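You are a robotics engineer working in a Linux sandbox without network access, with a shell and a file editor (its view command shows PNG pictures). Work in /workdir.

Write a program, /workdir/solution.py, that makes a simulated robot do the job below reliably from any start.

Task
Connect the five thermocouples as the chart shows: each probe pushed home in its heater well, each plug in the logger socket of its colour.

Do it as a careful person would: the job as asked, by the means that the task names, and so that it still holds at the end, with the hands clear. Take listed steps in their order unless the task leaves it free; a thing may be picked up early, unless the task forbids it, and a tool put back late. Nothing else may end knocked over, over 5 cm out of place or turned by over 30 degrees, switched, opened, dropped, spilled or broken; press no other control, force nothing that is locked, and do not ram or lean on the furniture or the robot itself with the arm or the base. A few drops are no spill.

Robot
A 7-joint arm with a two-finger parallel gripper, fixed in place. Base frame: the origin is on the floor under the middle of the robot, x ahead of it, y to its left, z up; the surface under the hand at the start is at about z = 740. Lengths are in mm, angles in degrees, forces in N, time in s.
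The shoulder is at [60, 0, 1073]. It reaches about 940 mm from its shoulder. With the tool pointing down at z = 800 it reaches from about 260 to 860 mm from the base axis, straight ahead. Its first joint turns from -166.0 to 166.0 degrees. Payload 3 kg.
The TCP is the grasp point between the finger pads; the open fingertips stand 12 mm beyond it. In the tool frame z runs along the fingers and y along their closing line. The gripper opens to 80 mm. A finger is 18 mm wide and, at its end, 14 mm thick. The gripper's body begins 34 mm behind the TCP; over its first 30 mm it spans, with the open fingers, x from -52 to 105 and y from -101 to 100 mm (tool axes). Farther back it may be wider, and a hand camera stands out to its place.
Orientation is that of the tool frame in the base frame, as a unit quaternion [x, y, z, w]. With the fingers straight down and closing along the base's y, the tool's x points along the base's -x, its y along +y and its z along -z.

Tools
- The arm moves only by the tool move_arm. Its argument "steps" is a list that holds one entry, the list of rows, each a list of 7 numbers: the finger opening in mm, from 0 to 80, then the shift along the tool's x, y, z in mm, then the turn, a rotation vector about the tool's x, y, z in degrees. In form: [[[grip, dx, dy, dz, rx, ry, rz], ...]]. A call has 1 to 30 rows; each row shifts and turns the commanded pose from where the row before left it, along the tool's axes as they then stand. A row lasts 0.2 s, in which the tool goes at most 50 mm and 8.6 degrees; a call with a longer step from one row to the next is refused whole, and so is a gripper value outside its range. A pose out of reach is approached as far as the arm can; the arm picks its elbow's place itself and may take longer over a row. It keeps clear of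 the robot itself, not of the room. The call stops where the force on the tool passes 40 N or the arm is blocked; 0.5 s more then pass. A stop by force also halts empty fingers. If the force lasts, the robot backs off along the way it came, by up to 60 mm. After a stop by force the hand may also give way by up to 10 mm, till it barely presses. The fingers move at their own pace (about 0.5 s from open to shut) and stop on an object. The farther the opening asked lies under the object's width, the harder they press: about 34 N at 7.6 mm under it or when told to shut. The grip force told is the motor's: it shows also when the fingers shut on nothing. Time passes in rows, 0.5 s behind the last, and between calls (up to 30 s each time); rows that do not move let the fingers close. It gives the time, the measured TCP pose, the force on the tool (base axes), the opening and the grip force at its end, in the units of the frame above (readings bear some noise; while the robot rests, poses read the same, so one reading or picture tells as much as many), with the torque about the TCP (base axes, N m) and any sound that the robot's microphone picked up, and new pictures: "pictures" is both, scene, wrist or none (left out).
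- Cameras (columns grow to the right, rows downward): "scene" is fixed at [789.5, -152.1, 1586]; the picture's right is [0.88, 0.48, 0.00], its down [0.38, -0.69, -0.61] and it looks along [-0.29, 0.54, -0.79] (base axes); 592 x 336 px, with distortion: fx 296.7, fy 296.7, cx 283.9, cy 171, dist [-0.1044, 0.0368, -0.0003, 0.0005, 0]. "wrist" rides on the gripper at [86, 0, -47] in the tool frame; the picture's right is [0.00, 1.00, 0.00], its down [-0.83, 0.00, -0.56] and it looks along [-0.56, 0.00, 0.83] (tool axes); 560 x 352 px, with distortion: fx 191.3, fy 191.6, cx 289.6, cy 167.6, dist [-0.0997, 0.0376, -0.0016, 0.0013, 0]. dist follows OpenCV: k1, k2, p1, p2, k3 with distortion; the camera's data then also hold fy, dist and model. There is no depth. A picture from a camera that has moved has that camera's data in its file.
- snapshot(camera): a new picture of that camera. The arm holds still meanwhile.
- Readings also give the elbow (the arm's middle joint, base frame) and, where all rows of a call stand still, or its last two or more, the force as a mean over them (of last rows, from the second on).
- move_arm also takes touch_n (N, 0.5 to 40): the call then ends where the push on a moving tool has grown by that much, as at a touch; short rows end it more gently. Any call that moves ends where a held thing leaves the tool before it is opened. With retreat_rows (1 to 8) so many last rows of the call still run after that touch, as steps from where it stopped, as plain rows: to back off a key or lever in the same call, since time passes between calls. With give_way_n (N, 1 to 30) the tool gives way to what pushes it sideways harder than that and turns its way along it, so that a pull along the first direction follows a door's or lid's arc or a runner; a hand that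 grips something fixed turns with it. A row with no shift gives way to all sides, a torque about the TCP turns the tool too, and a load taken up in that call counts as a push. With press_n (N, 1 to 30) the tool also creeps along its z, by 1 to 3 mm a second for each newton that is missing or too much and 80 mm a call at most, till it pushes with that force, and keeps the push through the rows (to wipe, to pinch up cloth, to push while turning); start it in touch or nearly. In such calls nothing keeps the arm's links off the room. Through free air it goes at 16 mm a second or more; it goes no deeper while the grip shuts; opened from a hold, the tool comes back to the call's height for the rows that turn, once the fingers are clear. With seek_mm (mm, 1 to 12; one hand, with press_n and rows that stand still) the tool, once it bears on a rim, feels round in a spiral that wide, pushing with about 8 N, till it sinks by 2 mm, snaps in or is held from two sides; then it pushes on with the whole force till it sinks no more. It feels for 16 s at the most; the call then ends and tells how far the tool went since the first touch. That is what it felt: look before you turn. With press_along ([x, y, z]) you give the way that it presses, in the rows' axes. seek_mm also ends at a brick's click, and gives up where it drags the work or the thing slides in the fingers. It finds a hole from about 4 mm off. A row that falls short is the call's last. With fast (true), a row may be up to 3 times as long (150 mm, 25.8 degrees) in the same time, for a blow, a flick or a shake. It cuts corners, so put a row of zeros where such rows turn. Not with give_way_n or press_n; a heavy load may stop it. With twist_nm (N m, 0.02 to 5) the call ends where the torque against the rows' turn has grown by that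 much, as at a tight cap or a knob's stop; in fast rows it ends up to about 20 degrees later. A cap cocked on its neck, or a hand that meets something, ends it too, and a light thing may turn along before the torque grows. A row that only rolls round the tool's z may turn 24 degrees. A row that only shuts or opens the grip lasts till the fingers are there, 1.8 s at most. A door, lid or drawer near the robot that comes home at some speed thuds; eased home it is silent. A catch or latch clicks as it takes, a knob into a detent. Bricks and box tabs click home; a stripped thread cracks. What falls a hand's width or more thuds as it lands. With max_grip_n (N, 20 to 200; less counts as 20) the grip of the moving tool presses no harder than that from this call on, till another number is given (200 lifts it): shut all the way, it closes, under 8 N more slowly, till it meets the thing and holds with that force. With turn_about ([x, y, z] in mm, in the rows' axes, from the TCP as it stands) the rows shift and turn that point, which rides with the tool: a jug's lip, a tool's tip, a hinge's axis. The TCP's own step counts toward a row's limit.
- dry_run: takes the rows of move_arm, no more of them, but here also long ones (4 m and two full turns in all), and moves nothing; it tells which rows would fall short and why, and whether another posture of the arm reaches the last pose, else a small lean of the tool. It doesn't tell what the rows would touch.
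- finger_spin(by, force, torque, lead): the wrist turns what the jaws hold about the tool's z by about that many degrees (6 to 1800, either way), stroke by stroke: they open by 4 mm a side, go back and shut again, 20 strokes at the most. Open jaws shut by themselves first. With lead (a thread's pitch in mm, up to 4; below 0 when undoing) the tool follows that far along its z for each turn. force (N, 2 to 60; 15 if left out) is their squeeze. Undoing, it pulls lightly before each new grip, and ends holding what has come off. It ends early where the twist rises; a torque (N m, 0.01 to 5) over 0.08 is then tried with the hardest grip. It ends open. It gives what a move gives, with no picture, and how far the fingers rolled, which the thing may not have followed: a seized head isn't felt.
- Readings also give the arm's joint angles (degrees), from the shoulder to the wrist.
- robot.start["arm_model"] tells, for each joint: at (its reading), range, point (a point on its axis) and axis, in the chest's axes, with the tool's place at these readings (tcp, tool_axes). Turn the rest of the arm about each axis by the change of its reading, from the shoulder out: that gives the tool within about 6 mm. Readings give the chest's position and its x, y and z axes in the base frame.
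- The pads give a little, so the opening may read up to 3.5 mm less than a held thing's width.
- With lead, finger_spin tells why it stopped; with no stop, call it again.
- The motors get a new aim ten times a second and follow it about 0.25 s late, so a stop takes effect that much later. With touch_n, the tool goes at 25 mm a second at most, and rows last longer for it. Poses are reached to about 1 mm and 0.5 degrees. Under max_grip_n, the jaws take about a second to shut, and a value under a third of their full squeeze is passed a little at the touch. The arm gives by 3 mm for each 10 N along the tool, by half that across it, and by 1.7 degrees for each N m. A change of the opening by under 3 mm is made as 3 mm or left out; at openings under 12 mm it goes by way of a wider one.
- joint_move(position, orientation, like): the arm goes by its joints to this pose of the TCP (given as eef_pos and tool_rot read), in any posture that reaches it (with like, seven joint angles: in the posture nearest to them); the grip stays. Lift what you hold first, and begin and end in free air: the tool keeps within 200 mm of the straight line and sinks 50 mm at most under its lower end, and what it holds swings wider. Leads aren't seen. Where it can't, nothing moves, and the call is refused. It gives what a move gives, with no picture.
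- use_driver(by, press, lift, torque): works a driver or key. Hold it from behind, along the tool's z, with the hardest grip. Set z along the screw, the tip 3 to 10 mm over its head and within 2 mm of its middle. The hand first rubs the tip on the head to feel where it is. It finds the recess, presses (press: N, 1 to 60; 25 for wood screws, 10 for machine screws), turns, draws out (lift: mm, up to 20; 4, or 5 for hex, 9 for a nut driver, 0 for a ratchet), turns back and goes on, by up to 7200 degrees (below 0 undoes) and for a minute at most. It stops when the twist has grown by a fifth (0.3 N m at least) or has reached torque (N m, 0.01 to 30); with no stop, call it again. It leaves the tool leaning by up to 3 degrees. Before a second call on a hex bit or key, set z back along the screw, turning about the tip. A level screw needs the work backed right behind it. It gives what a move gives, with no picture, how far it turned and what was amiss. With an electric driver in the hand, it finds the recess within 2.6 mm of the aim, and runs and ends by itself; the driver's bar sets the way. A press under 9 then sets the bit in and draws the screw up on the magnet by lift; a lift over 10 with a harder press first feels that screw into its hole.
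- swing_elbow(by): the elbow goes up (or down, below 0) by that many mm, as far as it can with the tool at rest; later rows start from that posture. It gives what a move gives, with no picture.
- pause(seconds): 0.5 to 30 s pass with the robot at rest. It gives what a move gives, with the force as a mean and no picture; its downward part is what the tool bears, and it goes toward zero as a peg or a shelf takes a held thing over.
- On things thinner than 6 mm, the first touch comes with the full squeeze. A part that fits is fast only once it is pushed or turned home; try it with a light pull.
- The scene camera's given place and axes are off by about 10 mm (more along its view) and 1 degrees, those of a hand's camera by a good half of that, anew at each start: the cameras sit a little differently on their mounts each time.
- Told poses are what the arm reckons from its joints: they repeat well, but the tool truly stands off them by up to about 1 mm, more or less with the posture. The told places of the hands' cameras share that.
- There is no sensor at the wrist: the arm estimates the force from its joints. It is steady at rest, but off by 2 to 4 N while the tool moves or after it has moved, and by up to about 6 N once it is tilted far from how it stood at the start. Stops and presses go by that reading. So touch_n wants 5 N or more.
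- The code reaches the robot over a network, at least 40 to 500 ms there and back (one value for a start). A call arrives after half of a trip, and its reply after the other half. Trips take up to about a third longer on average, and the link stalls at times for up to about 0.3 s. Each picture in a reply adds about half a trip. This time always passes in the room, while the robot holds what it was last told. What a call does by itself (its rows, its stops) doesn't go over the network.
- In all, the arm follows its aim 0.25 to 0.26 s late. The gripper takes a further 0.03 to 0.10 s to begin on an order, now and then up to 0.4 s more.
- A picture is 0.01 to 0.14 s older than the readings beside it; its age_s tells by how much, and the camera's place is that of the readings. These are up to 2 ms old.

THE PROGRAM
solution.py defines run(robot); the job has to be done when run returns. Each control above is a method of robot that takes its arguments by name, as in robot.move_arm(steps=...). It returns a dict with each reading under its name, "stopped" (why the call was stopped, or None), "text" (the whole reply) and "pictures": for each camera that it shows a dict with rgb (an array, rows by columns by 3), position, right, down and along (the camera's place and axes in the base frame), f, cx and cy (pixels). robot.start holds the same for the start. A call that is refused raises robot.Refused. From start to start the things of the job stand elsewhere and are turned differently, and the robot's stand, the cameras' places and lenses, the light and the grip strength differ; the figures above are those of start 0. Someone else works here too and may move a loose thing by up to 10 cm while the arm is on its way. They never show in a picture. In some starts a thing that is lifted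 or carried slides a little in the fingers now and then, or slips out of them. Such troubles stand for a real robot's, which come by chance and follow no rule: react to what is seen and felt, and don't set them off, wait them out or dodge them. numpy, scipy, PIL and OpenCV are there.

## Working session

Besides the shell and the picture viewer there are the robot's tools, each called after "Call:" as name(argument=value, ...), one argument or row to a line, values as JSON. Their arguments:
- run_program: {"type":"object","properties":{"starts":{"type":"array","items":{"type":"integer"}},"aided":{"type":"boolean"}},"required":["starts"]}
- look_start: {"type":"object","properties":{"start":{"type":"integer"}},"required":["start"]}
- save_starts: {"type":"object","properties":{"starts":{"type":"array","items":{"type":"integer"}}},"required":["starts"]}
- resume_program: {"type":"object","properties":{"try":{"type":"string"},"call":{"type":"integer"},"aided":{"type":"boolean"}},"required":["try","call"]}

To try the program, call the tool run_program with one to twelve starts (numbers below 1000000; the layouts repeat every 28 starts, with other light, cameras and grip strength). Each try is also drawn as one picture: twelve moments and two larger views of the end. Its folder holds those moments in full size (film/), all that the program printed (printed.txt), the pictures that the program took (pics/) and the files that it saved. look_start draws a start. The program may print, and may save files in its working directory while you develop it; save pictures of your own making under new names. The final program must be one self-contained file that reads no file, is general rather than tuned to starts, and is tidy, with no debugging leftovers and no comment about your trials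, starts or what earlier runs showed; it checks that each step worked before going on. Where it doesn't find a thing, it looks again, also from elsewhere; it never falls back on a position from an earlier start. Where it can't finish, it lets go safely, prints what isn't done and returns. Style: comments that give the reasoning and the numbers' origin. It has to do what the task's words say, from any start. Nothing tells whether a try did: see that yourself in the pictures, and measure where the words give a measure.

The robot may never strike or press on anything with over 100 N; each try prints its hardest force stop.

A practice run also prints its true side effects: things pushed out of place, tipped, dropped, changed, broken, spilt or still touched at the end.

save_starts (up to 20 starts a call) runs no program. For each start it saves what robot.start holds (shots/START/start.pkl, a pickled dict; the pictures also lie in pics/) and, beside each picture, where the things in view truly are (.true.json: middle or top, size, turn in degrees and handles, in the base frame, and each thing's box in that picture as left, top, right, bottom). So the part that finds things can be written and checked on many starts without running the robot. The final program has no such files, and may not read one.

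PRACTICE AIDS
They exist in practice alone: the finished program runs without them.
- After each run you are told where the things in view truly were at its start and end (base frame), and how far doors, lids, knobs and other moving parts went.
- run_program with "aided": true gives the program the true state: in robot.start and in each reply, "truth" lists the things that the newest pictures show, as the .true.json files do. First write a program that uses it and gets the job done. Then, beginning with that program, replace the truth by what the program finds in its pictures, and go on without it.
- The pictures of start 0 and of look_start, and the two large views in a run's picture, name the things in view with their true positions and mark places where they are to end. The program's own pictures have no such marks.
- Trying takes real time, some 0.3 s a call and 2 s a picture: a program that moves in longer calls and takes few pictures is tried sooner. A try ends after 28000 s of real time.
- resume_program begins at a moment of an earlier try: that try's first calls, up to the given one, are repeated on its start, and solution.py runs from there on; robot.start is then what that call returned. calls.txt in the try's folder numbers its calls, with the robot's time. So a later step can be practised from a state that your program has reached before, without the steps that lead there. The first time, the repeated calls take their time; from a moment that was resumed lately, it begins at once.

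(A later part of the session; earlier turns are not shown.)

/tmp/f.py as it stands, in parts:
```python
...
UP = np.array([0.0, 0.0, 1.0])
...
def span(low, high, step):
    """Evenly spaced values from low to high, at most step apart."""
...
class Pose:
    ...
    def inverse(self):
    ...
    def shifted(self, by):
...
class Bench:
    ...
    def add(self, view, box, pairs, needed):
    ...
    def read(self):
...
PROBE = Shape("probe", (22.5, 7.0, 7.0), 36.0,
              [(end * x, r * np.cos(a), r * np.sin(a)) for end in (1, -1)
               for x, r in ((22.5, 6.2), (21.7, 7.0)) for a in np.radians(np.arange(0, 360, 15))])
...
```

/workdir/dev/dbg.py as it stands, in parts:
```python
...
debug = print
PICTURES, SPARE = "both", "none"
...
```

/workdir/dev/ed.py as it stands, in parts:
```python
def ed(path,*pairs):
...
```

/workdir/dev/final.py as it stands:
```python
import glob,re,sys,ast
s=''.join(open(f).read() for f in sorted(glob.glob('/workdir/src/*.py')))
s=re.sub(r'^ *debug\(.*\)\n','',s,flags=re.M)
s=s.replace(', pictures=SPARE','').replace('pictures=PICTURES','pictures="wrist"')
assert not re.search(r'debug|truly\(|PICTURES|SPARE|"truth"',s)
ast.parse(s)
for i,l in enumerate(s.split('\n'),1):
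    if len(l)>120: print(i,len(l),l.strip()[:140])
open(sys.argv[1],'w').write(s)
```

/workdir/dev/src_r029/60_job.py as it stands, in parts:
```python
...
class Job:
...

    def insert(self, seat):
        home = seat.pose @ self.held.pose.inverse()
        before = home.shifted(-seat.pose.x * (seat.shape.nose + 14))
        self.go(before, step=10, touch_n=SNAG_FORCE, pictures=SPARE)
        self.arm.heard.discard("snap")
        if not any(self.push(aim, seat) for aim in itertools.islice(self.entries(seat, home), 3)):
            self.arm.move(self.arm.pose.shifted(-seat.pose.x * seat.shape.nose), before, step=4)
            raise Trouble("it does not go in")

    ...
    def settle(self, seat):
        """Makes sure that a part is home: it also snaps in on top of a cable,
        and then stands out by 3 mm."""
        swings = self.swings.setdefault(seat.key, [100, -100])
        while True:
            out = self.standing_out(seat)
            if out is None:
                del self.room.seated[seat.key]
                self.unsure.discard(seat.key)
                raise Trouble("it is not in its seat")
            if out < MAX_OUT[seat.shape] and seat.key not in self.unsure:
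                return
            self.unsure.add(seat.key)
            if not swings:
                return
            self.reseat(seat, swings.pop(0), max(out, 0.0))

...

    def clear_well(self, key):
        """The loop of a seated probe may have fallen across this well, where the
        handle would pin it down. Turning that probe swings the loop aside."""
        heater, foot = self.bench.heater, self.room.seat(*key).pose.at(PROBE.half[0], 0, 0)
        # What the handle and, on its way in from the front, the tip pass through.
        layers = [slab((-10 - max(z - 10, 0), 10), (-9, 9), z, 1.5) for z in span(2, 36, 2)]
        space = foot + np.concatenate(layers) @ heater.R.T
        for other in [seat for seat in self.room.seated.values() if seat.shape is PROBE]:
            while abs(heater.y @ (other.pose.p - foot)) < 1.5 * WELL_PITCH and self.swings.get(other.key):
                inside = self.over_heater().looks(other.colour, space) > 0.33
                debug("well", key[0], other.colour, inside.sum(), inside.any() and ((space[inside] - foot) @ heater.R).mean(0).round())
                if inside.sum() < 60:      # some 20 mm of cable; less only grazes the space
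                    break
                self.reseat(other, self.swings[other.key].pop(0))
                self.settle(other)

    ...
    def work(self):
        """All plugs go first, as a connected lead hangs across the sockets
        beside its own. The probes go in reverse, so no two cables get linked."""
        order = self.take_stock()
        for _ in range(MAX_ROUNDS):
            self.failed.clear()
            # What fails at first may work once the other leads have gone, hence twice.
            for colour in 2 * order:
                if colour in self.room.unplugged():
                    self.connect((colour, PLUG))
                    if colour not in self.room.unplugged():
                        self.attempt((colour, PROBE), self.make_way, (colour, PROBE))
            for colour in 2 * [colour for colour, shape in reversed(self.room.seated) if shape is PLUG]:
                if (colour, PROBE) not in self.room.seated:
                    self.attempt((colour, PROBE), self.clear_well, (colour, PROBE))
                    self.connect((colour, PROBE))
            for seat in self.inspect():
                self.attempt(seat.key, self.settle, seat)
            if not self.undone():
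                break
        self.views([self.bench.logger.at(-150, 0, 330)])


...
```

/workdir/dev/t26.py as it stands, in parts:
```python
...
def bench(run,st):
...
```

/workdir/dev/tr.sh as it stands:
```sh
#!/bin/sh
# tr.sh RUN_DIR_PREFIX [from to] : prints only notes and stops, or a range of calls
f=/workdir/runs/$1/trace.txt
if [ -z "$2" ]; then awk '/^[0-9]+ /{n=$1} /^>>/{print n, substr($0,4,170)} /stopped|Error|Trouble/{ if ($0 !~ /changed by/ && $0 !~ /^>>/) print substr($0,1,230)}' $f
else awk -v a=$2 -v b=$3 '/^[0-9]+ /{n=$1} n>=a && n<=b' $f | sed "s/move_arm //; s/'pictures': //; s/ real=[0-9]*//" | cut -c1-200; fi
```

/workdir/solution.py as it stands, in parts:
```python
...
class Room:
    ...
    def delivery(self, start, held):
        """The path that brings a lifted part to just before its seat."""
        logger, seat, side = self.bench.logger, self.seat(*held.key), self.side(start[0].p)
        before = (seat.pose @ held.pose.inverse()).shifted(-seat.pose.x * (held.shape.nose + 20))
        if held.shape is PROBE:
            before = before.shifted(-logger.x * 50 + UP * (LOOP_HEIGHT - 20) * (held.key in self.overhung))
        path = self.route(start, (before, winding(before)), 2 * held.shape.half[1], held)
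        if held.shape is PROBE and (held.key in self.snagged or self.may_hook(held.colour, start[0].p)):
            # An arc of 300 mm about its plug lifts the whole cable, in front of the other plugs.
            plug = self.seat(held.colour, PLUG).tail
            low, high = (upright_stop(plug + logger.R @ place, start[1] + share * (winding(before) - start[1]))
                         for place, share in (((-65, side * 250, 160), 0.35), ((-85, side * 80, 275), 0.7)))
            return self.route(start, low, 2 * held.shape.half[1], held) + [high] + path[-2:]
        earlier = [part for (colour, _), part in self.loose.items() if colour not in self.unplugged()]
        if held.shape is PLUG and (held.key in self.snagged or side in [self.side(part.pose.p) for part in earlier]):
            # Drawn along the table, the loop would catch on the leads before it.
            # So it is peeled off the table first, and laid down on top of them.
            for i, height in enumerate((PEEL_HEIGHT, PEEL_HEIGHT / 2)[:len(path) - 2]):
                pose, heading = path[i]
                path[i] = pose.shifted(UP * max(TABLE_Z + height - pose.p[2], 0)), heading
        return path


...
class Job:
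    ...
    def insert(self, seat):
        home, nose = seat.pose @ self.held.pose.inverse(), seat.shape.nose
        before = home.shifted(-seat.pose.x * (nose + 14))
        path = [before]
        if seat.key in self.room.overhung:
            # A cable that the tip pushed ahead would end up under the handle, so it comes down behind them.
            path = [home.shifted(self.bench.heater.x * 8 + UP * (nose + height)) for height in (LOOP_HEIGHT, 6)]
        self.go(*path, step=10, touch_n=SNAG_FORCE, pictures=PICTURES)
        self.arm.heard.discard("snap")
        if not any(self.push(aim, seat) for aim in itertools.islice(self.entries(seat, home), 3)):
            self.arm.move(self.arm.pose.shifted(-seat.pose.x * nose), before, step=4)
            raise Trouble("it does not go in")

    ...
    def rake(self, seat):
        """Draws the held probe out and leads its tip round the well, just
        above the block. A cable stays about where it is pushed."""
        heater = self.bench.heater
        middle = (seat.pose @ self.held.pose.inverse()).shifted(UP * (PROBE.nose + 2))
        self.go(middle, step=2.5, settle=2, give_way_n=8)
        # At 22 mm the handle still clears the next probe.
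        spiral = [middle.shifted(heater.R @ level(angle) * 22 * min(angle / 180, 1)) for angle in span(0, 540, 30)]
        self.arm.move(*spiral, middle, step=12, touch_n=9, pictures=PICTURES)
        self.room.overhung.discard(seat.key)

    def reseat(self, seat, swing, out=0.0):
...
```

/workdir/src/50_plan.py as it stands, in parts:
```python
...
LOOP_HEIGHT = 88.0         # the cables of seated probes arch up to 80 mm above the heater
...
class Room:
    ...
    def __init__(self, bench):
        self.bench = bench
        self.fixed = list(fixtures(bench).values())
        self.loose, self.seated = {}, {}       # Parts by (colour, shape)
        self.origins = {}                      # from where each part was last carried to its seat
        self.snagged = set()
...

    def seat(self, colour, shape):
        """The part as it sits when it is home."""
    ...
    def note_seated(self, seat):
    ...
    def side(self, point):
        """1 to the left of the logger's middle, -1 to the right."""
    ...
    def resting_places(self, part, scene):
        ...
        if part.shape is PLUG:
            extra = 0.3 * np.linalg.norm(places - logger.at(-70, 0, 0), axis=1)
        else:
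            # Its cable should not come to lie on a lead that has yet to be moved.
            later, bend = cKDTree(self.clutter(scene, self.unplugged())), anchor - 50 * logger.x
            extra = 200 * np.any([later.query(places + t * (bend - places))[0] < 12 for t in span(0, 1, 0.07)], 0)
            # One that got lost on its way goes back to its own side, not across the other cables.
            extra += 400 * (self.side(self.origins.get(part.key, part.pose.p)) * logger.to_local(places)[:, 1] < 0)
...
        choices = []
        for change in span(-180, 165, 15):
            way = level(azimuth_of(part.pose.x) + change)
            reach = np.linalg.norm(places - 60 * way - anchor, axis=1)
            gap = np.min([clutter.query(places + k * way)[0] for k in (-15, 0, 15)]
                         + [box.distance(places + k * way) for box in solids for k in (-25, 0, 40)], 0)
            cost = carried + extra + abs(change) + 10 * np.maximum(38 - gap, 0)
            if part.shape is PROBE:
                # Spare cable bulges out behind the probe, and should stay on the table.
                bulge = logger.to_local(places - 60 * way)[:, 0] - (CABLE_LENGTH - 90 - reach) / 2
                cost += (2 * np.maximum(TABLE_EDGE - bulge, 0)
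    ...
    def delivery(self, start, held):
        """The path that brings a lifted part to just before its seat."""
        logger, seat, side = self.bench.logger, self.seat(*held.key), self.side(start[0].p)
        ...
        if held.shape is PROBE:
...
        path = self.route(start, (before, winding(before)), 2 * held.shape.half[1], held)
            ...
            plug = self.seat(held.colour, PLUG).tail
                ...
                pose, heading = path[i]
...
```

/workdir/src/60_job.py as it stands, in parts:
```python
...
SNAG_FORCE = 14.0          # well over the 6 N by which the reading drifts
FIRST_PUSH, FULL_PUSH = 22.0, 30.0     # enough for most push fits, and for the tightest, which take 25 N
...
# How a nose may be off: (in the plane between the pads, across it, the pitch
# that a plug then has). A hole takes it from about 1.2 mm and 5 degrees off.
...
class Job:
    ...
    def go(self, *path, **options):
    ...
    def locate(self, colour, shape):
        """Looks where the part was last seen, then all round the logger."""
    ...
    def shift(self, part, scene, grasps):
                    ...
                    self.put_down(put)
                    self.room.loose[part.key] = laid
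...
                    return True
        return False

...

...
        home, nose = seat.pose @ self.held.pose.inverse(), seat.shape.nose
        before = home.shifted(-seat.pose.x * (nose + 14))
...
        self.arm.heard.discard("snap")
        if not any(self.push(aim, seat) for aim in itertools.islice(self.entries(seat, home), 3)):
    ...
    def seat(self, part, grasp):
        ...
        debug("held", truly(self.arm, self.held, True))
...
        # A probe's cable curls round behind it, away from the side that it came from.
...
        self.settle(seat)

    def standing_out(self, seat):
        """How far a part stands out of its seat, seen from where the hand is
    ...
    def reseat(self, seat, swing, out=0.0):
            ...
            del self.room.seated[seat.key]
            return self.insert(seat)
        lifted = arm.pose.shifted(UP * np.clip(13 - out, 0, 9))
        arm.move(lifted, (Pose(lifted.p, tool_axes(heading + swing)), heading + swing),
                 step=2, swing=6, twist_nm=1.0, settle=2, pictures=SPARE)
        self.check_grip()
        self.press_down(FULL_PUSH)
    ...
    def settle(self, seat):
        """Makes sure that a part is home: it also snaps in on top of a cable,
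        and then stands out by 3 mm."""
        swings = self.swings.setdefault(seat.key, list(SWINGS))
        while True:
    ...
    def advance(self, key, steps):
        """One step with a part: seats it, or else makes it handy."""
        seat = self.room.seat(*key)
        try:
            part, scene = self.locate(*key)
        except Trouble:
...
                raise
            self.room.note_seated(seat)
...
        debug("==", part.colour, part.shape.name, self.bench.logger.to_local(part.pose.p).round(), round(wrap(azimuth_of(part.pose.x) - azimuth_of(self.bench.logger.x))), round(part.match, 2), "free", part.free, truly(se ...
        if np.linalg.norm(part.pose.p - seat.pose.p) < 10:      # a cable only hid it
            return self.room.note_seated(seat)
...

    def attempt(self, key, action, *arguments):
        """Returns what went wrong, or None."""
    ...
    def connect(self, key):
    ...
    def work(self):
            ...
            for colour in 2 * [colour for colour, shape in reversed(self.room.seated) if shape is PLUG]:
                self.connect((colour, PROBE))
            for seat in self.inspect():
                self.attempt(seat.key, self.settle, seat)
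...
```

Call:
resume_program(
  try="029_start18",
  call=313,
  aided=true,
)

```text
start 18: the program ran to its end; ended at 1045 s after 19 calls; force stops 0; side effects: none; picture: runs/032_start18/film.png
truly, at the start (base frame, mm): yellow thermocouple lead middle [689.0, 169.0, 744.0]; thermocouple plug middle [804.0, 241.0, 746.0], turned -67.0 degrees; thermocouple probe middle [826.0, 203.0, 747.0], turned -68.0 degrees; black thermocouple lead middle [272.0, 442.0, 742.0]; thermocouple plug middle [389.0, 511.0, 746.0], turned -50.0 degrees; thermocouple probe middle [365.0, 548.0, 747.0], turned -50.0 degrees; blue thermocouple lead middle [433.0, 617.0, 742.0]; thermocouple plug middle [533.0, 708.0, 746.0], turned -12.0 degrees; thermocouple probe middle [491.0, 722.0, 747.0], turned -12.0 degrees; purple thermocouple lead middle [666.0, 184.0, 744.0]; thermocouple plug middle [724.0, 309.0, 746.0], turned -33.0 degrees; thermocouple probe middle [763.0, 287.0, 747.0], turned -36.0 degrees; orange thermocouple lead middle [299.0, 591.0, 742.0]; thermocouple plug middle [404.0, 677.0, 746.0], turned -42.0 degrees; thermocouple probe middle [375.0, 710.0, 747.0], turned -42.0 degrees
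truly, at the end (base frame, mm): yellow thermocouple lead middle [562.0, 374.0, 811.0]; thermocouple plug middle [467.0, 430.0, 776.0], turned -45.0 degrees; thermocouple probe middle [668.0, 439.0, 837.0], turned 137.0 degrees; black thermocouple lead middle [368.0, 323.0, 745.0]; thermocouple plug middle [500.0, 397.0, 776.0], turned -45.0 degrees; thermocouple probe middle [276.0, 470.0, 747.0], turned 35.0 degrees; blue thermocouple lead middle [439.0, 463.0, 750.0]; thermocouple plug middle [533.0, 364.0, 776.0], turned -45.0 degrees; thermocouple probe middle [469.0, 678.0, 747.0], turned 13.0 degrees; purple thermocouple lead middle [598.0, 411.0, 837.0]; thermocouple plug middle [567.0, 331.0, 776.0], turned -45.0 degrees; thermocouple probe middle [609.0, 499.0, 837.0], turned -105.0 degrees; orange thermocouple lead middle [566.0, 404.0, 825.0]; thermocouple plug middle [600.0, 297.0, 776.0], turned -45.0 degrees; thermocouple probe middle [638.0, 469.0, 837.0], turned -17.0 degrees; wiring chart middle [849.0, 662.0, 873.0], turned -46.0 degrees
>> out -0.8 T[0 1 1] y-105.0 t0 real 197
```

```bash
cd /workdir/dev; ./tr.sh 032_start18 | cut -c1-120; ./tr.sh 032_start18 9 11 | sed 's/ n=.* p=/ p=/; s/q=.*\]//'
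```

```text
4 out 3.2 T[-3  0  0] y-105.0 t1
13 entered 0 0 18.9 [-1.1  0.4 -0.8]
14 pushed 0.2 [-2.1  0.9 -1.4] snap
17 out -0.8 T[0 1 1] y-105.0 t0
9 p=[609.2, 497.9, 906.0] F=[-0.6, -1.3, -3.2] w=12.7  pop 
10 p=[609.4, 497.8, 907.8] F=[-1.1, -1.0, -2.2] w=12.7   
11 p=[609.4, 499.1, 920.3] F=[0.0, -1.5, -2.8] w=12.7   
```

```bash
cd /workdir/dev; cat > p1.py <<'EOF'
from ed import ed
import re
f='/workdir/src/50_plan.py'; s=open(f).read()
s=re.sub(r'        self.overhung = set\(\).*\n','        self.laid = {}'.ljust(47)+'# the places where each part has been put down\n',s)
open(f,'w').write(s)
ed('50','UP * (LOOP_HEIGHT - 20) * (held.key in self.overhung))','UP * (LOOP_HEIGHT - 20))',
'''        choices = []
        for change in span(-180, 165, 15):
''','''        # Where it has been laid before it was not handy after all, or its cable drew it away.
        extra = extra + sum(120 * (np.linalg.norm(places - place, axis=1) < 65) for place in self.laid.get(part.key, []))
        choices = []
        for change in span(-180, 165, 15):
''')
ed('50','''        extra = extra + sum(120 * (np.linalg.norm(places - place, axis=1) < 65) for place in self.laid.get(part.key, []))
''','''        for place in self.laid.get(part.key, []):
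            extra += 120 * (np.linalg.norm(places - place, axis=1) < 65)
''')
f='/workdir/src/60_job.py'; s=open(f).read()
a=s.index('    def clear_well('); b=s.index('    def attempt(')
open(f,'w').write(s[:a]+s[b:])
ed('60','''                if (colour, PROBE) not in self.room.seated:
                    self.attempt((colour, PROBE), self.clear_well, (colour, PROBE))
                    self.connect((colour, PROBE))
''','''                self.connect((colour, PROBE))
''','''        self.room.overhung.discard(seat.key)
''','',
'''        path = [before]
        if seat.key in self.room.overhung:
            # A cable that the tip pushed ahead would end up under the handle, so it comes down behind them.
            path = [home.shifted(self.bench.heater.x * 8 + UP * (nose + height)) for height in (LOOP_HEIGHT, 6)]
        self.go(*path, step=10, touch_n=SNAG_FORCE, pictures=PICTURES)
''','''        self.go(*(approach or [before]), step=10, touch_n=SNAG_FORCE, pictures=PICTURES)
''','def insert(self, seat):','def insert(self, seat, approach=()):',
'''        self.insert(seat)
        # A probe's cable curls round behind it, away from the side that it came from.
        self.swings[seat.key] = [self.room.side(part.pose.p) * swing for swing in (100, 100, -100, -100)]
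        self.settle(seat)
''','''        # A cable that a probe's tip pushed ahead would end up under its handle,
        # so it passes over all of them and comes down behind them.
        behind = (seat.pose @ self.held.pose.inverse()).shifted(self.bench.heater.x * 8 + UP * PROBE.nose)
        self.insert(seat, [behind.shifted(UP * height) for height in (LOOP_HEIGHT, 6) if part.shape is PROBE])
        # A probe's cable curls round behind it, away from the side that it came from.
        self.swings[seat.key] = [self.room.side(part.pose.p) * swing for swing in SWINGS]
        self.settle(seat)
''','self.swings.setdefault(seat.key, [100, -100])','self.swings.setdefault(seat.key, list(SWINGS))',
'''# How a nose may be off:''','''SWINGS = (100, 0, 100, 0, -100, 0)     # turns to reseat a probe with; 100 keeps the wrist within its range
# How a nose may be off:''',
'''                    self.room.loose[part.key] = laid
                    return True
''','''                    self.room.loose[part.key] = laid
                    self.room.laid.setdefault(part.key, []).append(laid.pose.p)
                    return True
''',
'''        part, scene = self.locate(*key)
        debug("==", part.colour, part.shape.name''','''        seat = self.room.seat(*key)
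        try:
            part, scene = self.locate(*key)
        except Trouble:
            # It may have stayed in its seat when something went wrong there.
            if key not in self.room.origins or self.standing_out(seat) is None:
                raise
            self.room.note_seated(seat)
            self.unsure.add(key)
            return self.settle(seat)
        debug("==", part.colour, part.shape.name''',
'''        seat = self.room.seat(*key)
        if np.linalg.norm(part.pose.p - seat.pose.p) < 10:''','''        if np.linalg.norm(part.pose.p - seat.pose.p) < 10:''')
EOF
python3 p1.py; python3 final.py /tmp/f.py; grep -n "def route" -A40 ../src/50_plan.py | cut -d- -f2- | sed '/def may_hook/,$d'; grep -n "slab(" ../src/*.py | wc -l
```

```text
295:    def route(self, start, goal, opening, held=None):
        """A path between two (pose, heading): up, across and down, as low as
        clears everything. The hand turns upright, so that the ends of its
        body cannot dip under a cable."""
        (first, facing), (last, heading) = start, goal
        solids = self.solids(held)
        load = () if held is None else held.pose.to_world(
            np.r_[held.shape.corners, [[held.shape.half[0] + held.shape.nose, 0, 0]]])
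        # A plug goes round the logger's corner, so that its cable stays on the table.
        (u, v, _), (_, bound, _) = self.bench.logger.to_local([first.p, last.p])
        corner = self.bench.logger.at(CORNER[0], np.clip(v, -CORNER[1], CORNER[1]), 0)
        rounding = held is not None and held.shape is PLUG and u > CORNER[0] and abs(bound) < min(abs(v), CORNER[1])
        places = np.array([first.p] + [corner] * bool(rounding) + [last.p]) * [1, 1, 0]
        covered = np.cumsum(np.r_[0, np.linalg.norm(np.diff(places, axis=0), axis=1) + 1e-3])
        headings = facing + (heading - facing) * covered / covered[-1]
        lowest = max(first.p[2], last.p[2])
        for height in span(lowest, max(lowest, TABLE_Z + 340), 15):
            stops = places + UP * height
            if held is not None:
                # Rising at a slant keeps the cable slack.
                stops[0] += min(0.7 * (height - first.p[2]), covered[1] / 2) * unit(places[1] - places[0])
            path = [upright_stop(p, h) for p, h in zip(stops, headings)]
            if abs(heading - facing) < 25:
                path[0], path[-1] = (Pose(stops[0], first.R), facing), (Pose(stops[-1], last.R), heading)
            path.append(goal)
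            if all(self.fits(p, opening, solids, *((14, 14) if p.p[2] > height - 1 else (4, 1)), load)
                   for p, _ in list(along_path(start, path, 20, 10))[1:]):
                return path
        raise Trouble("there is no free way for the hand")

6
```

```bash
cd /workdir; wc -l src/*; cat src/00_head.py; cat src/50_plan.py
```

```text
   143 src/00_head.py
   109 src/10_camera.py
   118 src/20_arm.py
   270 src/30_bench.py
    92 src/35_room.py
   366 src/40_leads.py
   356 src/50_plan.py
   557 src/60_job.py
  2011 total
"""Connect five thermocouples: plugs into the logger, probes into the heater.

Lengths are in mm, angles in degrees, forces in N.
"""
import itertools

import cv2
import numpy as np
from scipy.optimize import least_squares, linear_sum_assignment
from scipy.spatial import cKDTree
from scipy.spatial.transform import Rotation

UP = np.array([0.0, 0.0, 1.0])

# From the robot's description.
TABLE_Z = 740.0
SHOULDER = np.array([60.0, 0.0, 1073.0])
CAMERA_IN_TOOL = np.array([86.0, 0.0, -47.0])
FINGER_TIP = 12.0          # the fingertips stand this far beyond the TCP
FINGER_HALF_WIDTH = 9.0

# Sizes of the equipment, triangulated from hand-camera pictures.
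LOGGER_SIZE = (77.0, 256.0, 58.0)      # depth, width, height
SOCKET_PITCH, SOCKET_HEIGHT, PIN_GAP = 47.0, 36.0, 11.1
WELL_PITCH, WELL_HEIGHT = 42.0, 88.3
WELLS_BEHIND_FACE = 136.0              # only centres the search for the wells
TABLE_EDGE = -180.0                    # the bench top ends this far before the logger
CHART_TILT = 28.0
CHART_ROWS = 211.0 - 39.5 * np.arange(5)          # up the board from its foot
CHART_LEAD, CHART_DIGIT, CHART_SOCKET = -143.0, -25.0, 119.0   # columns

# Hues of the lead colours once the grey bench is made neutral.
HUES = {"yellow": 48.0, "orange": 23.0, "blue": 214.0, "purple": 271.0}
HUE_RANGES = {"yellow": 13.0, "orange": 13.0, "blue": 17.0, "purple": 28.0}
SATURATIONS = {"yellow": 0.55, "orange": 0.55, "blue": 0.48, "purple": 0.36}
COLOURS = ("black",) + tuple(HUES)
MIN_MATCH = 0.5            # true outlines score 0.5 to 0.9
MIN_IMPRINT = 0.62         # a plug's print, read the right way round, scores more


class Trouble(Exception):
    """A step did not work; the caller looks again and tries another way."""


# ---------------------------------------------------------------- geometry

def unit(v):
    return np.asarray(v, float) / (np.linalg.norm(v) + 1e-12)


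def level(azimuth):
    """Horizontal unit vector."""
    a = np.radians(azimuth)
    return np.array([np.cos(a), np.sin(a), 0.0])


def azimuth_of(v):
    return float(np.degrees(np.arctan2(v[1], v[0])))


def wrap(angle):
    return (angle + 180.0) % 360.0 - 180.0


def turn(rotation_vector):
    return Rotation.from_rotvec(np.radians(rotation_vector)).as_matrix()


def turn_vector(matrix):
    return np.degrees(Rotation.from_matrix(matrix).as_rotvec())


def angle_between(a, b):
    return float(np.degrees(np.arccos(np.clip(unit(a) @ unit(b), -1, 1))))


def span(low, high, step):
    """Evenly spaced values from low to high, at most step apart."""
    return np.linspace(low, high, int(np.ceil(abs(high - low) / step - 1e-9)) + 1)


class Pose:
    """A frame: origin p, and its axes as the columns of R."""

    def __init__(self, p, R):
        self.p, self.R = np.array(p, float), np.array(R, float)

    def __matmul__(self, other):
        return Pose(self.p + self.R @ other.p, self.R @ other.R)

    def inverse(self):
        return Pose(-self.R.T @ self.p, self.R.T)

    def at(self, *local):
        return self.p + self.R @ np.array(local, float)

    def to_world(self, points):
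        return np.asarray(points, float) @ self.R.T + self.p

    def to_local(self, points):
        return (np.asarray(points, float) - self.p) @ self.R

    def shifted(self, by):
        return Pose(self.p + by, self.R)

    @property
    def x(self):
        return self.R[:, 0]

    @property
    def y(self):
        return self.R[:, 1]

    @property
    def z(self):
        return self.R[:, 2]


def upright(p, azimuth):
    """A frame with z up and x along the azimuth."""
    return Pose(p, turn(UP * azimuth))


def tool_axes(heading, lean=0.0, toward=None):
    """Fingers down and the camera looking along the heading; then the
    fingers are leaned toward an azimuth (the heading if none is given)."""
    toward = heading if toward is None else toward
    down = turn(UP * heading) @ np.diag([-1.0, 1.0, -1.0])
    return turn(level(toward - 90.0) * lean) @ down


def heading_and_lean(R):
    """Inverse of tool_axes; the lean comes as a rotation vector."""
    lean = unit(np.cross(-UP, R[:, 2])) * angle_between(-UP, R[:, 2])
    return azimuth_of(-(turn(-lean) @ R)[:, 0]), lean


def camera_pose(eye, heading, lean=0.0, toward=None):
    """The tool pose that puts the hand camera at eye."""
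    R = tool_axes(heading, lean, toward)
    return Pose(eye - R @ CAMERA_IN_TOOL, R)


# ---------------------------------------------------------------- planning

HOVER = 55.0          # the last look is taken from this far above a grasp
LOOP_HEIGHT = 88.0         # the cables of seated probes arch up to 80 mm above the heater
PROBE_LEAN = 45.0
CORNER = (-70.0, 190.0)    # where a plug passes the logger's corner, in its frame
SWEEP_GAP = 40.0       # a cable that is drawn along bows out by about this much
PEEL_HEIGHT = 250.0    # lifts a lead's loop off the table, but not its other end
TOW_HEIGHT = 8.0      # fingers that draw a cable pass over other cables


class Grasp:
    """A tool pose, the opening to come down with, and the width of the catch."""

    def __init__(self, pose, opening, width):
        self.pose, self.opening, self.width = pose, opening, width

    def moved(self, pose):
        return Grasp(pose, self.opening, self.width)

    def resembles(self, other):
        change = self.pose.inverse() @ other.pose
        return np.linalg.norm(change.p) < 3 and np.linalg.norm(turn_vector(change.R)) < 7

    def raised(self, by):
        return self.pose.shifted(UP * by), winding(self.pose)


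def as_held(part, tool):
    """A part with its pose in the tool frame, once the closing pads have
    centred it and squared it up."""
    lying = tool.inverse() @ part.pose
    if abs(lying.y[1]) < 0.7:
        return Part(part.colour, part.shape, lying)
    along = unit(lying.x * [1, 0, 1])
    across = np.array([0, 1.0 if part.shape is PROBE else np.sign(lying.y[1]), 0])
    return Part(part.colour, part.shape,
                Pose(lying.p * [1, 0, 1], np.stack([along, across, np.cross(along, across)], 1)))


def fingertips_at(point, axes, height):
    """The tool pose whose lowest fingertip edge is at this height over point."""
    drop = FINGER_TIP * abs(axes[2, 2]) + FINGER_HALF_WIDTH * abs(axes[2, 0])
    ahead = axes[:, 2] * [1, 1, 0] * FINGER_TIP / 2
    return Pose(point * [1, 1, 0] - ahead + UP * (height + drop), axes)


def floor_under(height):
    """The surface at about this height, not counting a cable or two on it.
    In mid-air it is put 3 mm lower, as a height is no surer than that."""
    for floor in TABLE_Z + np.array([0.0, LOGGER_SIZE[2], WELL_HEIGHT]):
        if abs(height - floor) < 8:
            return floor
    return max(height - 3, TABLE_Z)


def underside(part, ahead=0.0):
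    return floor_under(part.pose.at(ahead, 0, 0)[2] - np.abs(part.pose.R[2, 1:]) @ part.shape.half[1:])


def working_grasps(part):
    """Grasps from which a part can go straight into its seat, best first.

    A plug is taken across its width with the camera behind it. A probe has to
    be tipped upright, and the hand fits neither flat on the table nor flat
    over the logger: so it leans half of the way when it takes the probe, and
    the other half at the well. The camera is then on the tip's side."""
    azimuth, floor, width = azimuth_of(part.pose.x), underside(part), 2 * part.shape.half[1]
    if part.shape is PLUG:
        # At 5 mm up the fingers pass over cables that lie beside the plug.
        for lean, gap, opening in itertools.product((0, 20), (1.5, 5.0), (39, 33)):
            yield Grasp(fingertips_at(part.pose.at(-1, 0, 0), tool_axes(azimuth, lean), floor + gap), opening, width)
    else:
        for skew, opening in itertools.product((0, 8, -8), (28, 22)):
            axes = tool_axes(azimuth + skew + 180, PROBE_LEAN, azimuth + skew)
            yield Grasp(fingertips_at(part.pose.p, axes, floor + 0.8), opening + abs(skew) / 4, width)


def moving_grasps(part):
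    """Grasps that are good enough to put a part somewhere else."""
    outward, azimuth = azimuth_of(part.pose.p - SHOULDER), azimuth_of(part.pose.x)
    length, width, _ = 2 * part.shape.half

    def across(skews, leans, places=(0,)):
        for gap, skew, lean, ahead, back in itertools.product((1.0, 4.0), skews, leans, places, (0, 180)):
            heading = azimuth + skew + back
            axes = tool_axes(heading, lean, heading if abs(wrap(heading - outward)) < 90 else heading + 180)
            yield Grasp(fingertips_at(part.pose.at(ahead, 0, 0), axes, underside(part, ahead) + gap),
                        width + 10 + abs(skew) / 2.2, width)

    yield from across((0,) if part.shape is PLUG else (0, 15, -15, 30, -30), (0, 25))
    # Beside the equipment the hand only fits lengthwise. It then takes the end
    # faces just above the nose and the relief; leaning, it gets a whole corner of a plug.
    for lean, toward, heading in itertools.product((20, 32, 10, 2), (90, -90), (90, -90)):
        axes = tool_axes(azimuth + heading, lean, azimuth + toward)
        above, downhill = RELIEF_RADIUS, 0.0
        if part.shape is PLUG:
            above = max(above, PIN_GAP / 2 * np.sin(np.radians(lean)) + PIN_RADIUS)
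            downhill = -6 * np.sign(axes[2, 0])
        yield Grasp(Pose(part.pose.p + axes @ [downhill, 0, -FINGER_TIP - above - 0.4], axes), length + 8, length)
    yield from across((0, 15, -15), (10, 30, 38))
    # A part that leans on something may offer no more than one end.
    yield from across((0, 15, -15, 30, -30), (0, 20, -20, 38, -38), (0.4 * length, -0.4 * length))


class Room:
    """What the hand has to keep clear of, and the plans that follow from it."""

    def __init__(self, bench):
        self.bench = bench
        self.fixed = list(fixtures(bench).values())
        self.loose, self.seated = {}, {}       # Parts by (colour, shape)
        self.origins = {}                      # from where each part was last carried to its seat
        self.snagged = set()
        self.laid = {}                         # the places where each part has been put down

    def seat(self, colour, shape):
        """The part as it sits when it is home."""
        if shape is PLUG:
            logger, middle = self.bench.logger, SOCKET_HOLES[self.bench.socket_of[colour]].mean(0)
            pose = Pose(logger.to_world(middle) - logger.x * shape.half[0], logger.R)
        else:
            heater, well = self.bench.heater, WELLS[self.bench.well_of[colour]]
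            pose = Pose(heater.to_world(well) + UP * shape.half[0], heater.R @ turn([0, 90, 0]))
        return Part(colour, shape, pose)

    def note_seated(self, seat):
        self.seated[seat.key] = seat
        self.loose.pop(seat.key, None)

    def solids(self, but=None):
        """The first 25 mm of cable on a seated part are too stiff to push aside."""
        parts = {**self.loose, **self.seated}
        return self.fixed + [part.box(25.0 * (key in self.seated)) for key, part in parts.items()
                             if but is None or key != but.key]

    def fits(self, pose, opening, solids, margin=6.0, finger_margin=1.0, load=()):
        body = pose.to_world(HAND_POINTS)
        fingers = pose.to_world(np.concatenate([finger_points(opening), np.reshape(load, (-1, 3))]))
        return body[:, 2].min() > TABLE_Z + 5 and all(
            box.distance(pose.p) > 300 or (box.distance(fingers).min() > finger_margin
                                           and box.distance(body).min() > margin) for box in solids)

    def allows(self, grasp, solids, spare=0.0):
        return (in_reach(grasp.pose, 10 + 2 * spare)
                and self.fits(grasp.pose, grasp.opening, solids, 6 + spare, 1 + spare / 2))

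    def uncluttered(self, grasp, scene, colour, body=None):
        """True if the fingers would catch nothing besides what they go for."""
        pose, half_width = grasp.pose, grasp.width / 2
        tips = pose.to_world([[-FINGER_HALF_WIDTH, 0, FINGER_TIP], [FINGER_HALF_WIDTH, 0, FINGER_TIP]])
        lowest = tips[:, 2].min()
        middle = tips[tips[:, 2] < lowest + 4].mean(0)
        along = unit(np.cross(pose.y, UP))
        ys = span(-grasp.opening / 2 - 14, grasp.opening / 2 + 14, 1.5)
        floor = grid(middle * [1, 1, 0] + UP * (floor_under(lowest - 4) + CABLE_RADIUS),
                     pose.y, along, ys, span(-11, 11, 1.5))
        others = [name for name in COLOURS if name != colour]
        checks = [(name, floor[:, abs(ys) < half_width - 2.5] + UP * 13) for name in others if name != "black"]
        if lowest - floor[0, 0, 2] < CABLE_RADIUS + 0.4:
            # A part's own shadow and side reach some 4 mm beyond it.
            checks += [(name, floor[:, abs(ys) > half_width + (4.5 if name in (colour, "black") else 0)])
                       for name in COLOURS]
        return all((scene.looks(name, points, beside=body if name == colour else None) > 0.33).sum() < 4
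                   for name, points in checks if points.size)

    def clutter(self, scene, colours):
        """The points of the table that leads of these colours lie on."""
        logger = self.bench.logger
        top = grid(logger.at(0, 0, CABLE_RADIUS), logger.x, logger.y,
                   span(TABLE_EDGE, 260, 2.5), span(-560, 560, 2.5))
        return np.concatenate([top[scene.looks(name, top) > 0.33] for name in colours] + [[SHOULDER]])

    def grasps(self, choices, part, scene=None):
        """The choices that fit; with a scene, only those clear of cables."""
        solids = self.solids(part)
        return (grasp for grasp in choices(part) if self.allows(grasp, solids)
                and (scene is None or self.uncluttered(grasp, scene, part.colour, part.box())))

    def handy(self, part, solids):
        """True if a part left here can be taken even if it settles a bit off."""
        place = self.bench.logger.to_local(part.pose.p)
        nose = self.bench.logger.to_local(part.pose.at(part.shape.half[0] + part.shape.nose, 0, 0))
        return place[0] > TABLE_EDGE + 55 and nose[0] > TABLE_EDGE and all(
            self.allows(next(working_grasps(Part(part.colour, part.shape, part.pose @ upright(np.zeros(3), yaw)))),
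                        solids, 10) for yaw in (0, 12, -12))

    def side(self, point):
        """1 to the left of the logger's middle, -1 to the right."""
        return 1 if self.bench.logger.to_local(point)[1] > 0 else -1

    def unplugged(self):
        return [colour for colour in COLOURS if (colour, PLUG) not in self.seated]

    def swept(self):
        """Points of the table that cables have yet to be drawn across: those
        of leads at the back are pulled tight round the logger's corner."""
        logger, points = self.bench.logger, [SHOULDER[None]]
        for probe in filter(None, (self.loose.get((colour, PROBE)) for colour in self.unplugged())):
            if logger.to_local(probe.tail)[0] > LOGGER_SIZE[0]:
                leg = probe.pose.p - np.outer(span(-50, CABLE_LENGTH / 2, 15), probe.pose.x)
                points += [leg + t * (logger.at(u, self.side(probe.tail) * v, 0) - leg)
                           for u, v in itertools.product((0, CORNER[0]), (LOGGER_SIZE[1] / 2, CORNER[1]))
                           for t in span(0, 1, 0.05)]
        return cKDTree(np.concatenate(points))

    def resting_places(self, part, scene):
        """Free places to lay a part where it is handy, the cheapest first.
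        Costs are in mm of carrying."""
        logger, solids, swept = self.bench.logger, self.solids(part), self.swept()
        key = (part.colour, PROBE if part.shape is PLUG else PLUG)
        anchor = (self.seated.get(key) or self.loose.get(key) or part).tail
        # A probe's cable goes along with it; half of a plug's stays where it lies.
        clutter = cKDTree(self.clutter(scene, [c for c in COLOURS if c != part.colour or part.shape is PLUG]))
        places = grid(logger.at(0, 0, part.shape.half[2]), logger.x, logger.y,
                      span(-120, 160, 20), span(-440, 440, 20)).reshape(-1, 3)
        carried = np.linalg.norm(places - part.pose.p, axis=1)
        if part.shape is PLUG:
            extra = 0.3 * np.linalg.norm(places - logger.at(-70, 0, 0), axis=1)
        else:
            # Its cable should not come to lie on a lead that has yet to be moved.
            later, bend = cKDTree(self.clutter(scene, self.unplugged())), anchor - 50 * logger.x
            extra = 200 * np.any([later.query(places + t * (bend - places))[0] < 12 for t in span(0, 1, 0.07)], 0)
            # One that got lost on its way goes back to its own side, not across the other cables.
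            extra += 400 * (self.side(self.origins.get(part.key, part.pose.p)) * logger.to_local(places)[:, 1] < 0)
        # Where it has been laid before it was not handy after all, or its cable drew it away.
        for place in self.laid.get(part.key, []):
            extra += 120 * (np.linalg.norm(places - place, axis=1) < 65)
        choices = []
        for change in span(-180, 165, 15):
            way = level(azimuth_of(part.pose.x) + change)
            reach = np.linalg.norm(places - 60 * way - anchor, axis=1)
            gap = np.min([clutter.query(places + k * way)[0] for k in (-15, 0, 15)]
                         + [box.distance(places + k * way) for box in solids for k in (-25, 0, 40)], 0)
            cost = carried + extra + abs(change) + 10 * np.maximum(38 - gap, 0)
            if part.shape is PROBE:
                # Spare cable bulges out behind the probe, and should stay on the table.
                bulge = logger.to_local(places - 60 * way)[:, 0] - (CABLE_LENGTH - 90 - reach) / 2
                cost += (2 * np.maximum(TABLE_EDGE - bulge, 0)
                         + 4 * sum(np.maximum(SWEEP_GAP - swept.query(places + k * way)[0], 0) for k in (0, 55)))
            choices += [(cost[i], i, change)
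                        for i in np.flatnonzero((gap > 16) & (reach < CABLE_LENGTH - 90) & (carried > 35))]
        for _, i, change in sorted(choices):
            laid = Part(part.colour, part.shape, upright(places[i], azimuth_of(part.pose.x) + change))
            if self.handy(laid, solids):
                yield laid, change

    def pinches(self, colour, cable, seen, scene):
        """(index, grasp) for points of a traced cable, from its start on."""
        solids = self.solids()
        for i in range(3, len(cable) - 2, 2):
            point, along = cable[i], cable[i + 2] - cable[i - 2]
            if (seen[i - 1:i + 2].min() < 0.25 or self.bench.logger.to_local(point)[0] < TABLE_EDGE + 8
                    or point[2] > cable[0, 2] + 15):
                continue
            for skew, back in itertools.product((0, 25, -25), (180, 0)):
                axes = tool_axes(azimuth_of(along) + back + skew)
                grasp = Grasp(fingertips_at(point, axes, max(TABLE_Z, point[2] - 9)), 15 + abs(skew) / 3,
                              2 * CABLE_RADIUS + 0.5 + abs(skew) / 2.5)
                if self.allows(grasp, solids) and self.uncluttered(grasp, scene, colour):
                    yield i, grasp
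                    break

    def tows(self, part, scene):
        """(grasp, pull, outcome) that draw a part by its cable, the most promising
        first. The pulls are nearly straight, as a cable drawn sideways springs back."""
        cable, seen = scene.cable(part)
        solids, logger, start = self.solids(part), self.bench.logger, part.pose.p
        clutter, width = cKDTree(self.clutter(scene, set(COLOURS) - {part.colour})), part.shape.half[1]
        least, plans = max(40, part.free + 20) if part.covered else 40, []
        for i, grasp in list(self.pinches(part.colour, cable, seen, scene))[:16:2]:
            for veer, length in itertools.product(span(-30, 30, 10), span(40, 180, 20)):
                pull = length * level(azimuth_of(cable[i] - start) + veer)
                way = (cable[i] + pull - start) * [1, 1, 0]
                travel = np.linalg.norm(way) - TRACE_STEP * i - np.linalg.norm(part.tail - start)
                track = start + np.outer(span(0, travel, 5), unit(way))
                if (travel > least and logger.to_local(track[-1])[0] > TABLE_EDGE + 70
                        and logger.to_local(start + way)[0] > TABLE_EDGE - 20):
                    # In mm of pulling: what scrapes along the equipment, runs over other
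                    # leads or ends near them; a far pinch makes the outcome less sure.
                    scrape = np.maximum(width + 5 - np.min([box.distance(track) for box in self.fixed], 0), 0)
                    gaps = clutter.query(track)[0]
                    cost = (length + 2 * (i + abs(veer)) + 2 * scrape.sum() + 8 * (gaps < width).sum()
                            + 8 * max(30 - gaps[-1], 0))
                    laid = Part(part.colour, part.shape, upright(
                        track[-1] * [1, 1, 0] + UP * (TABLE_Z + part.shape.half[2]), azimuth_of(-way)))
                    # Needing a second tow is as bad as 250 mm more.
                    plans += [(cost + 250 * (not final), final, grasp, pull, laid) for final in (True, False)]
        for _, final, grasp, pull, laid in sorted(plans, key=lambda plan: plan[0]):
            if (not final or any(self.allows(g, self.fixed, 6) for g in moving_grasps(laid))) and all(
                    self.allows(grasp.moved(grasp.pose.shifted(UP * TOW_HEIGHT + t * pull)), solids)
                    for t in span(0, 1, 0.125)):
                yield grasp, pull, laid

    def route(self, start, goal, opening, held=None):
        """A path between two (pose, heading): up, across and down, as low as
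        clears everything. The hand turns upright, so that the ends of its
        body cannot dip under a cable."""
        (first, facing), (last, heading) = start, goal
        solids = self.solids(held)
        load = () if held is None else held.pose.to_world(
            np.r_[held.shape.corners, [[held.shape.half[0] + held.shape.nose, 0, 0]]])
        # A plug goes round the logger's corner, so that its cable stays on the table.
        (u, v, _), (_, bound, _) = self.bench.logger.to_local([first.p, last.p])
        corner = self.bench.logger.at(CORNER[0], np.clip(v, -CORNER[1], CORNER[1]), 0)
        rounding = held is not None and held.shape is PLUG and u > CORNER[0] and abs(bound) < min(abs(v), CORNER[1])
        places = np.array([first.p] + [corner] * bool(rounding) + [last.p]) * [1, 1, 0]
        covered = np.cumsum(np.r_[0, np.linalg.norm(np.diff(places, axis=0), axis=1) + 1e-3])
        headings = facing + (heading - facing) * covered / covered[-1]
        lowest = max(first.p[2], last.p[2])
        for height in span(lowest, max(lowest, TABLE_Z + 340), 15):
            stops = places + UP * height
            if held is not None:
                # Rising at a slant keeps the cable slack.
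                stops[0] += min(0.7 * (height - first.p[2]), covered[1] / 2) * unit(places[1] - places[0])
            path = [upright_stop(p, h) for p, h in zip(stops, headings)]
            if abs(heading - facing) < 25:
                path[0], path[-1] = (Pose(stops[0], first.R), facing), (Pose(stops[-1], last.R), heading)
            path.append(goal)
            if all(self.fits(p, opening, solids, *((14, 14) if p.p[2] > height - 1 else (4, 1)), load)
                   for p, _ in list(along_path(start, path, 20, 10))[1:]):
                return path
        raise Trouble("there is no free way for the hand")

    def may_hook(self, colour, point):
        """A probe that comes straight from behind the logger's face draws its
        cable under the outermost plug; True if it would then be too short."""
        logger = self.bench.logger
        hook = logger.at(0, self.side(point) * (2 * SOCKET_PITCH + PLUG.half[1]), SOCKET_HEIGHT)
        ends = np.array([self.seat(colour, PLUG).tail, self.seat(colour, PROBE).tail + UP * (PROBE.nose + 14)])
        # Three bends take up some 60 mm.
        return logger.to_local(point)[0] > 55 and np.linalg.norm(ends - hook, axis=1).sum() > CABLE_LENGTH - 60

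    def delivery(self, start, held):
        """The path that brings a lifted part to just before its seat."""
        logger, seat, side = self.bench.logger, self.seat(*held.key), self.side(start[0].p)
        before = (seat.pose @ held.pose.inverse()).shifted(-seat.pose.x * (held.shape.nose + 20))
        if held.shape is PROBE:
            before = before.shifted(-logger.x * 50 + UP * (LOOP_HEIGHT - 20))
        path = self.route(start, (before, winding(before)), 2 * held.shape.half[1], held)
        if held.shape is PROBE and (held.key in self.snagged or self.may_hook(held.colour, start[0].p)):
            # An arc of 300 mm about its plug lifts the whole cable, in front of the other plugs.
            plug = self.seat(held.colour, PLUG).tail
            low, high = (upright_stop(plug + logger.R @ place, start[1] + share * (winding(before) - start[1]))
                         for place, share in (((-65, side * 250, 160), 0.35), ((-85, side * 80, 275), 0.7)))
            return self.route(start, low, 2 * held.shape.half[1], held) + [high] + path[-2:]
        earlier = [part for (colour, _), part in self.loose.items() if colour not in self.unplugged()]
        if held.shape is PLUG and (held.key in self.snagged or side in [self.side(part.pose.p) for part in earlier]):
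            # Drawn along the table, the loop would catch on the leads before it.
            # So it is peeled off the table first, and laid down on top of them.
            for i, height in enumerate((PEEL_HEIGHT, PEEL_HEIGHT / 2)[:len(path) - 2]):
                pose, heading = path[i]
                path[i] = pose.shifted(UP * max(TABLE_Z + height - pose.p[2], 0)), heading
        return path
```

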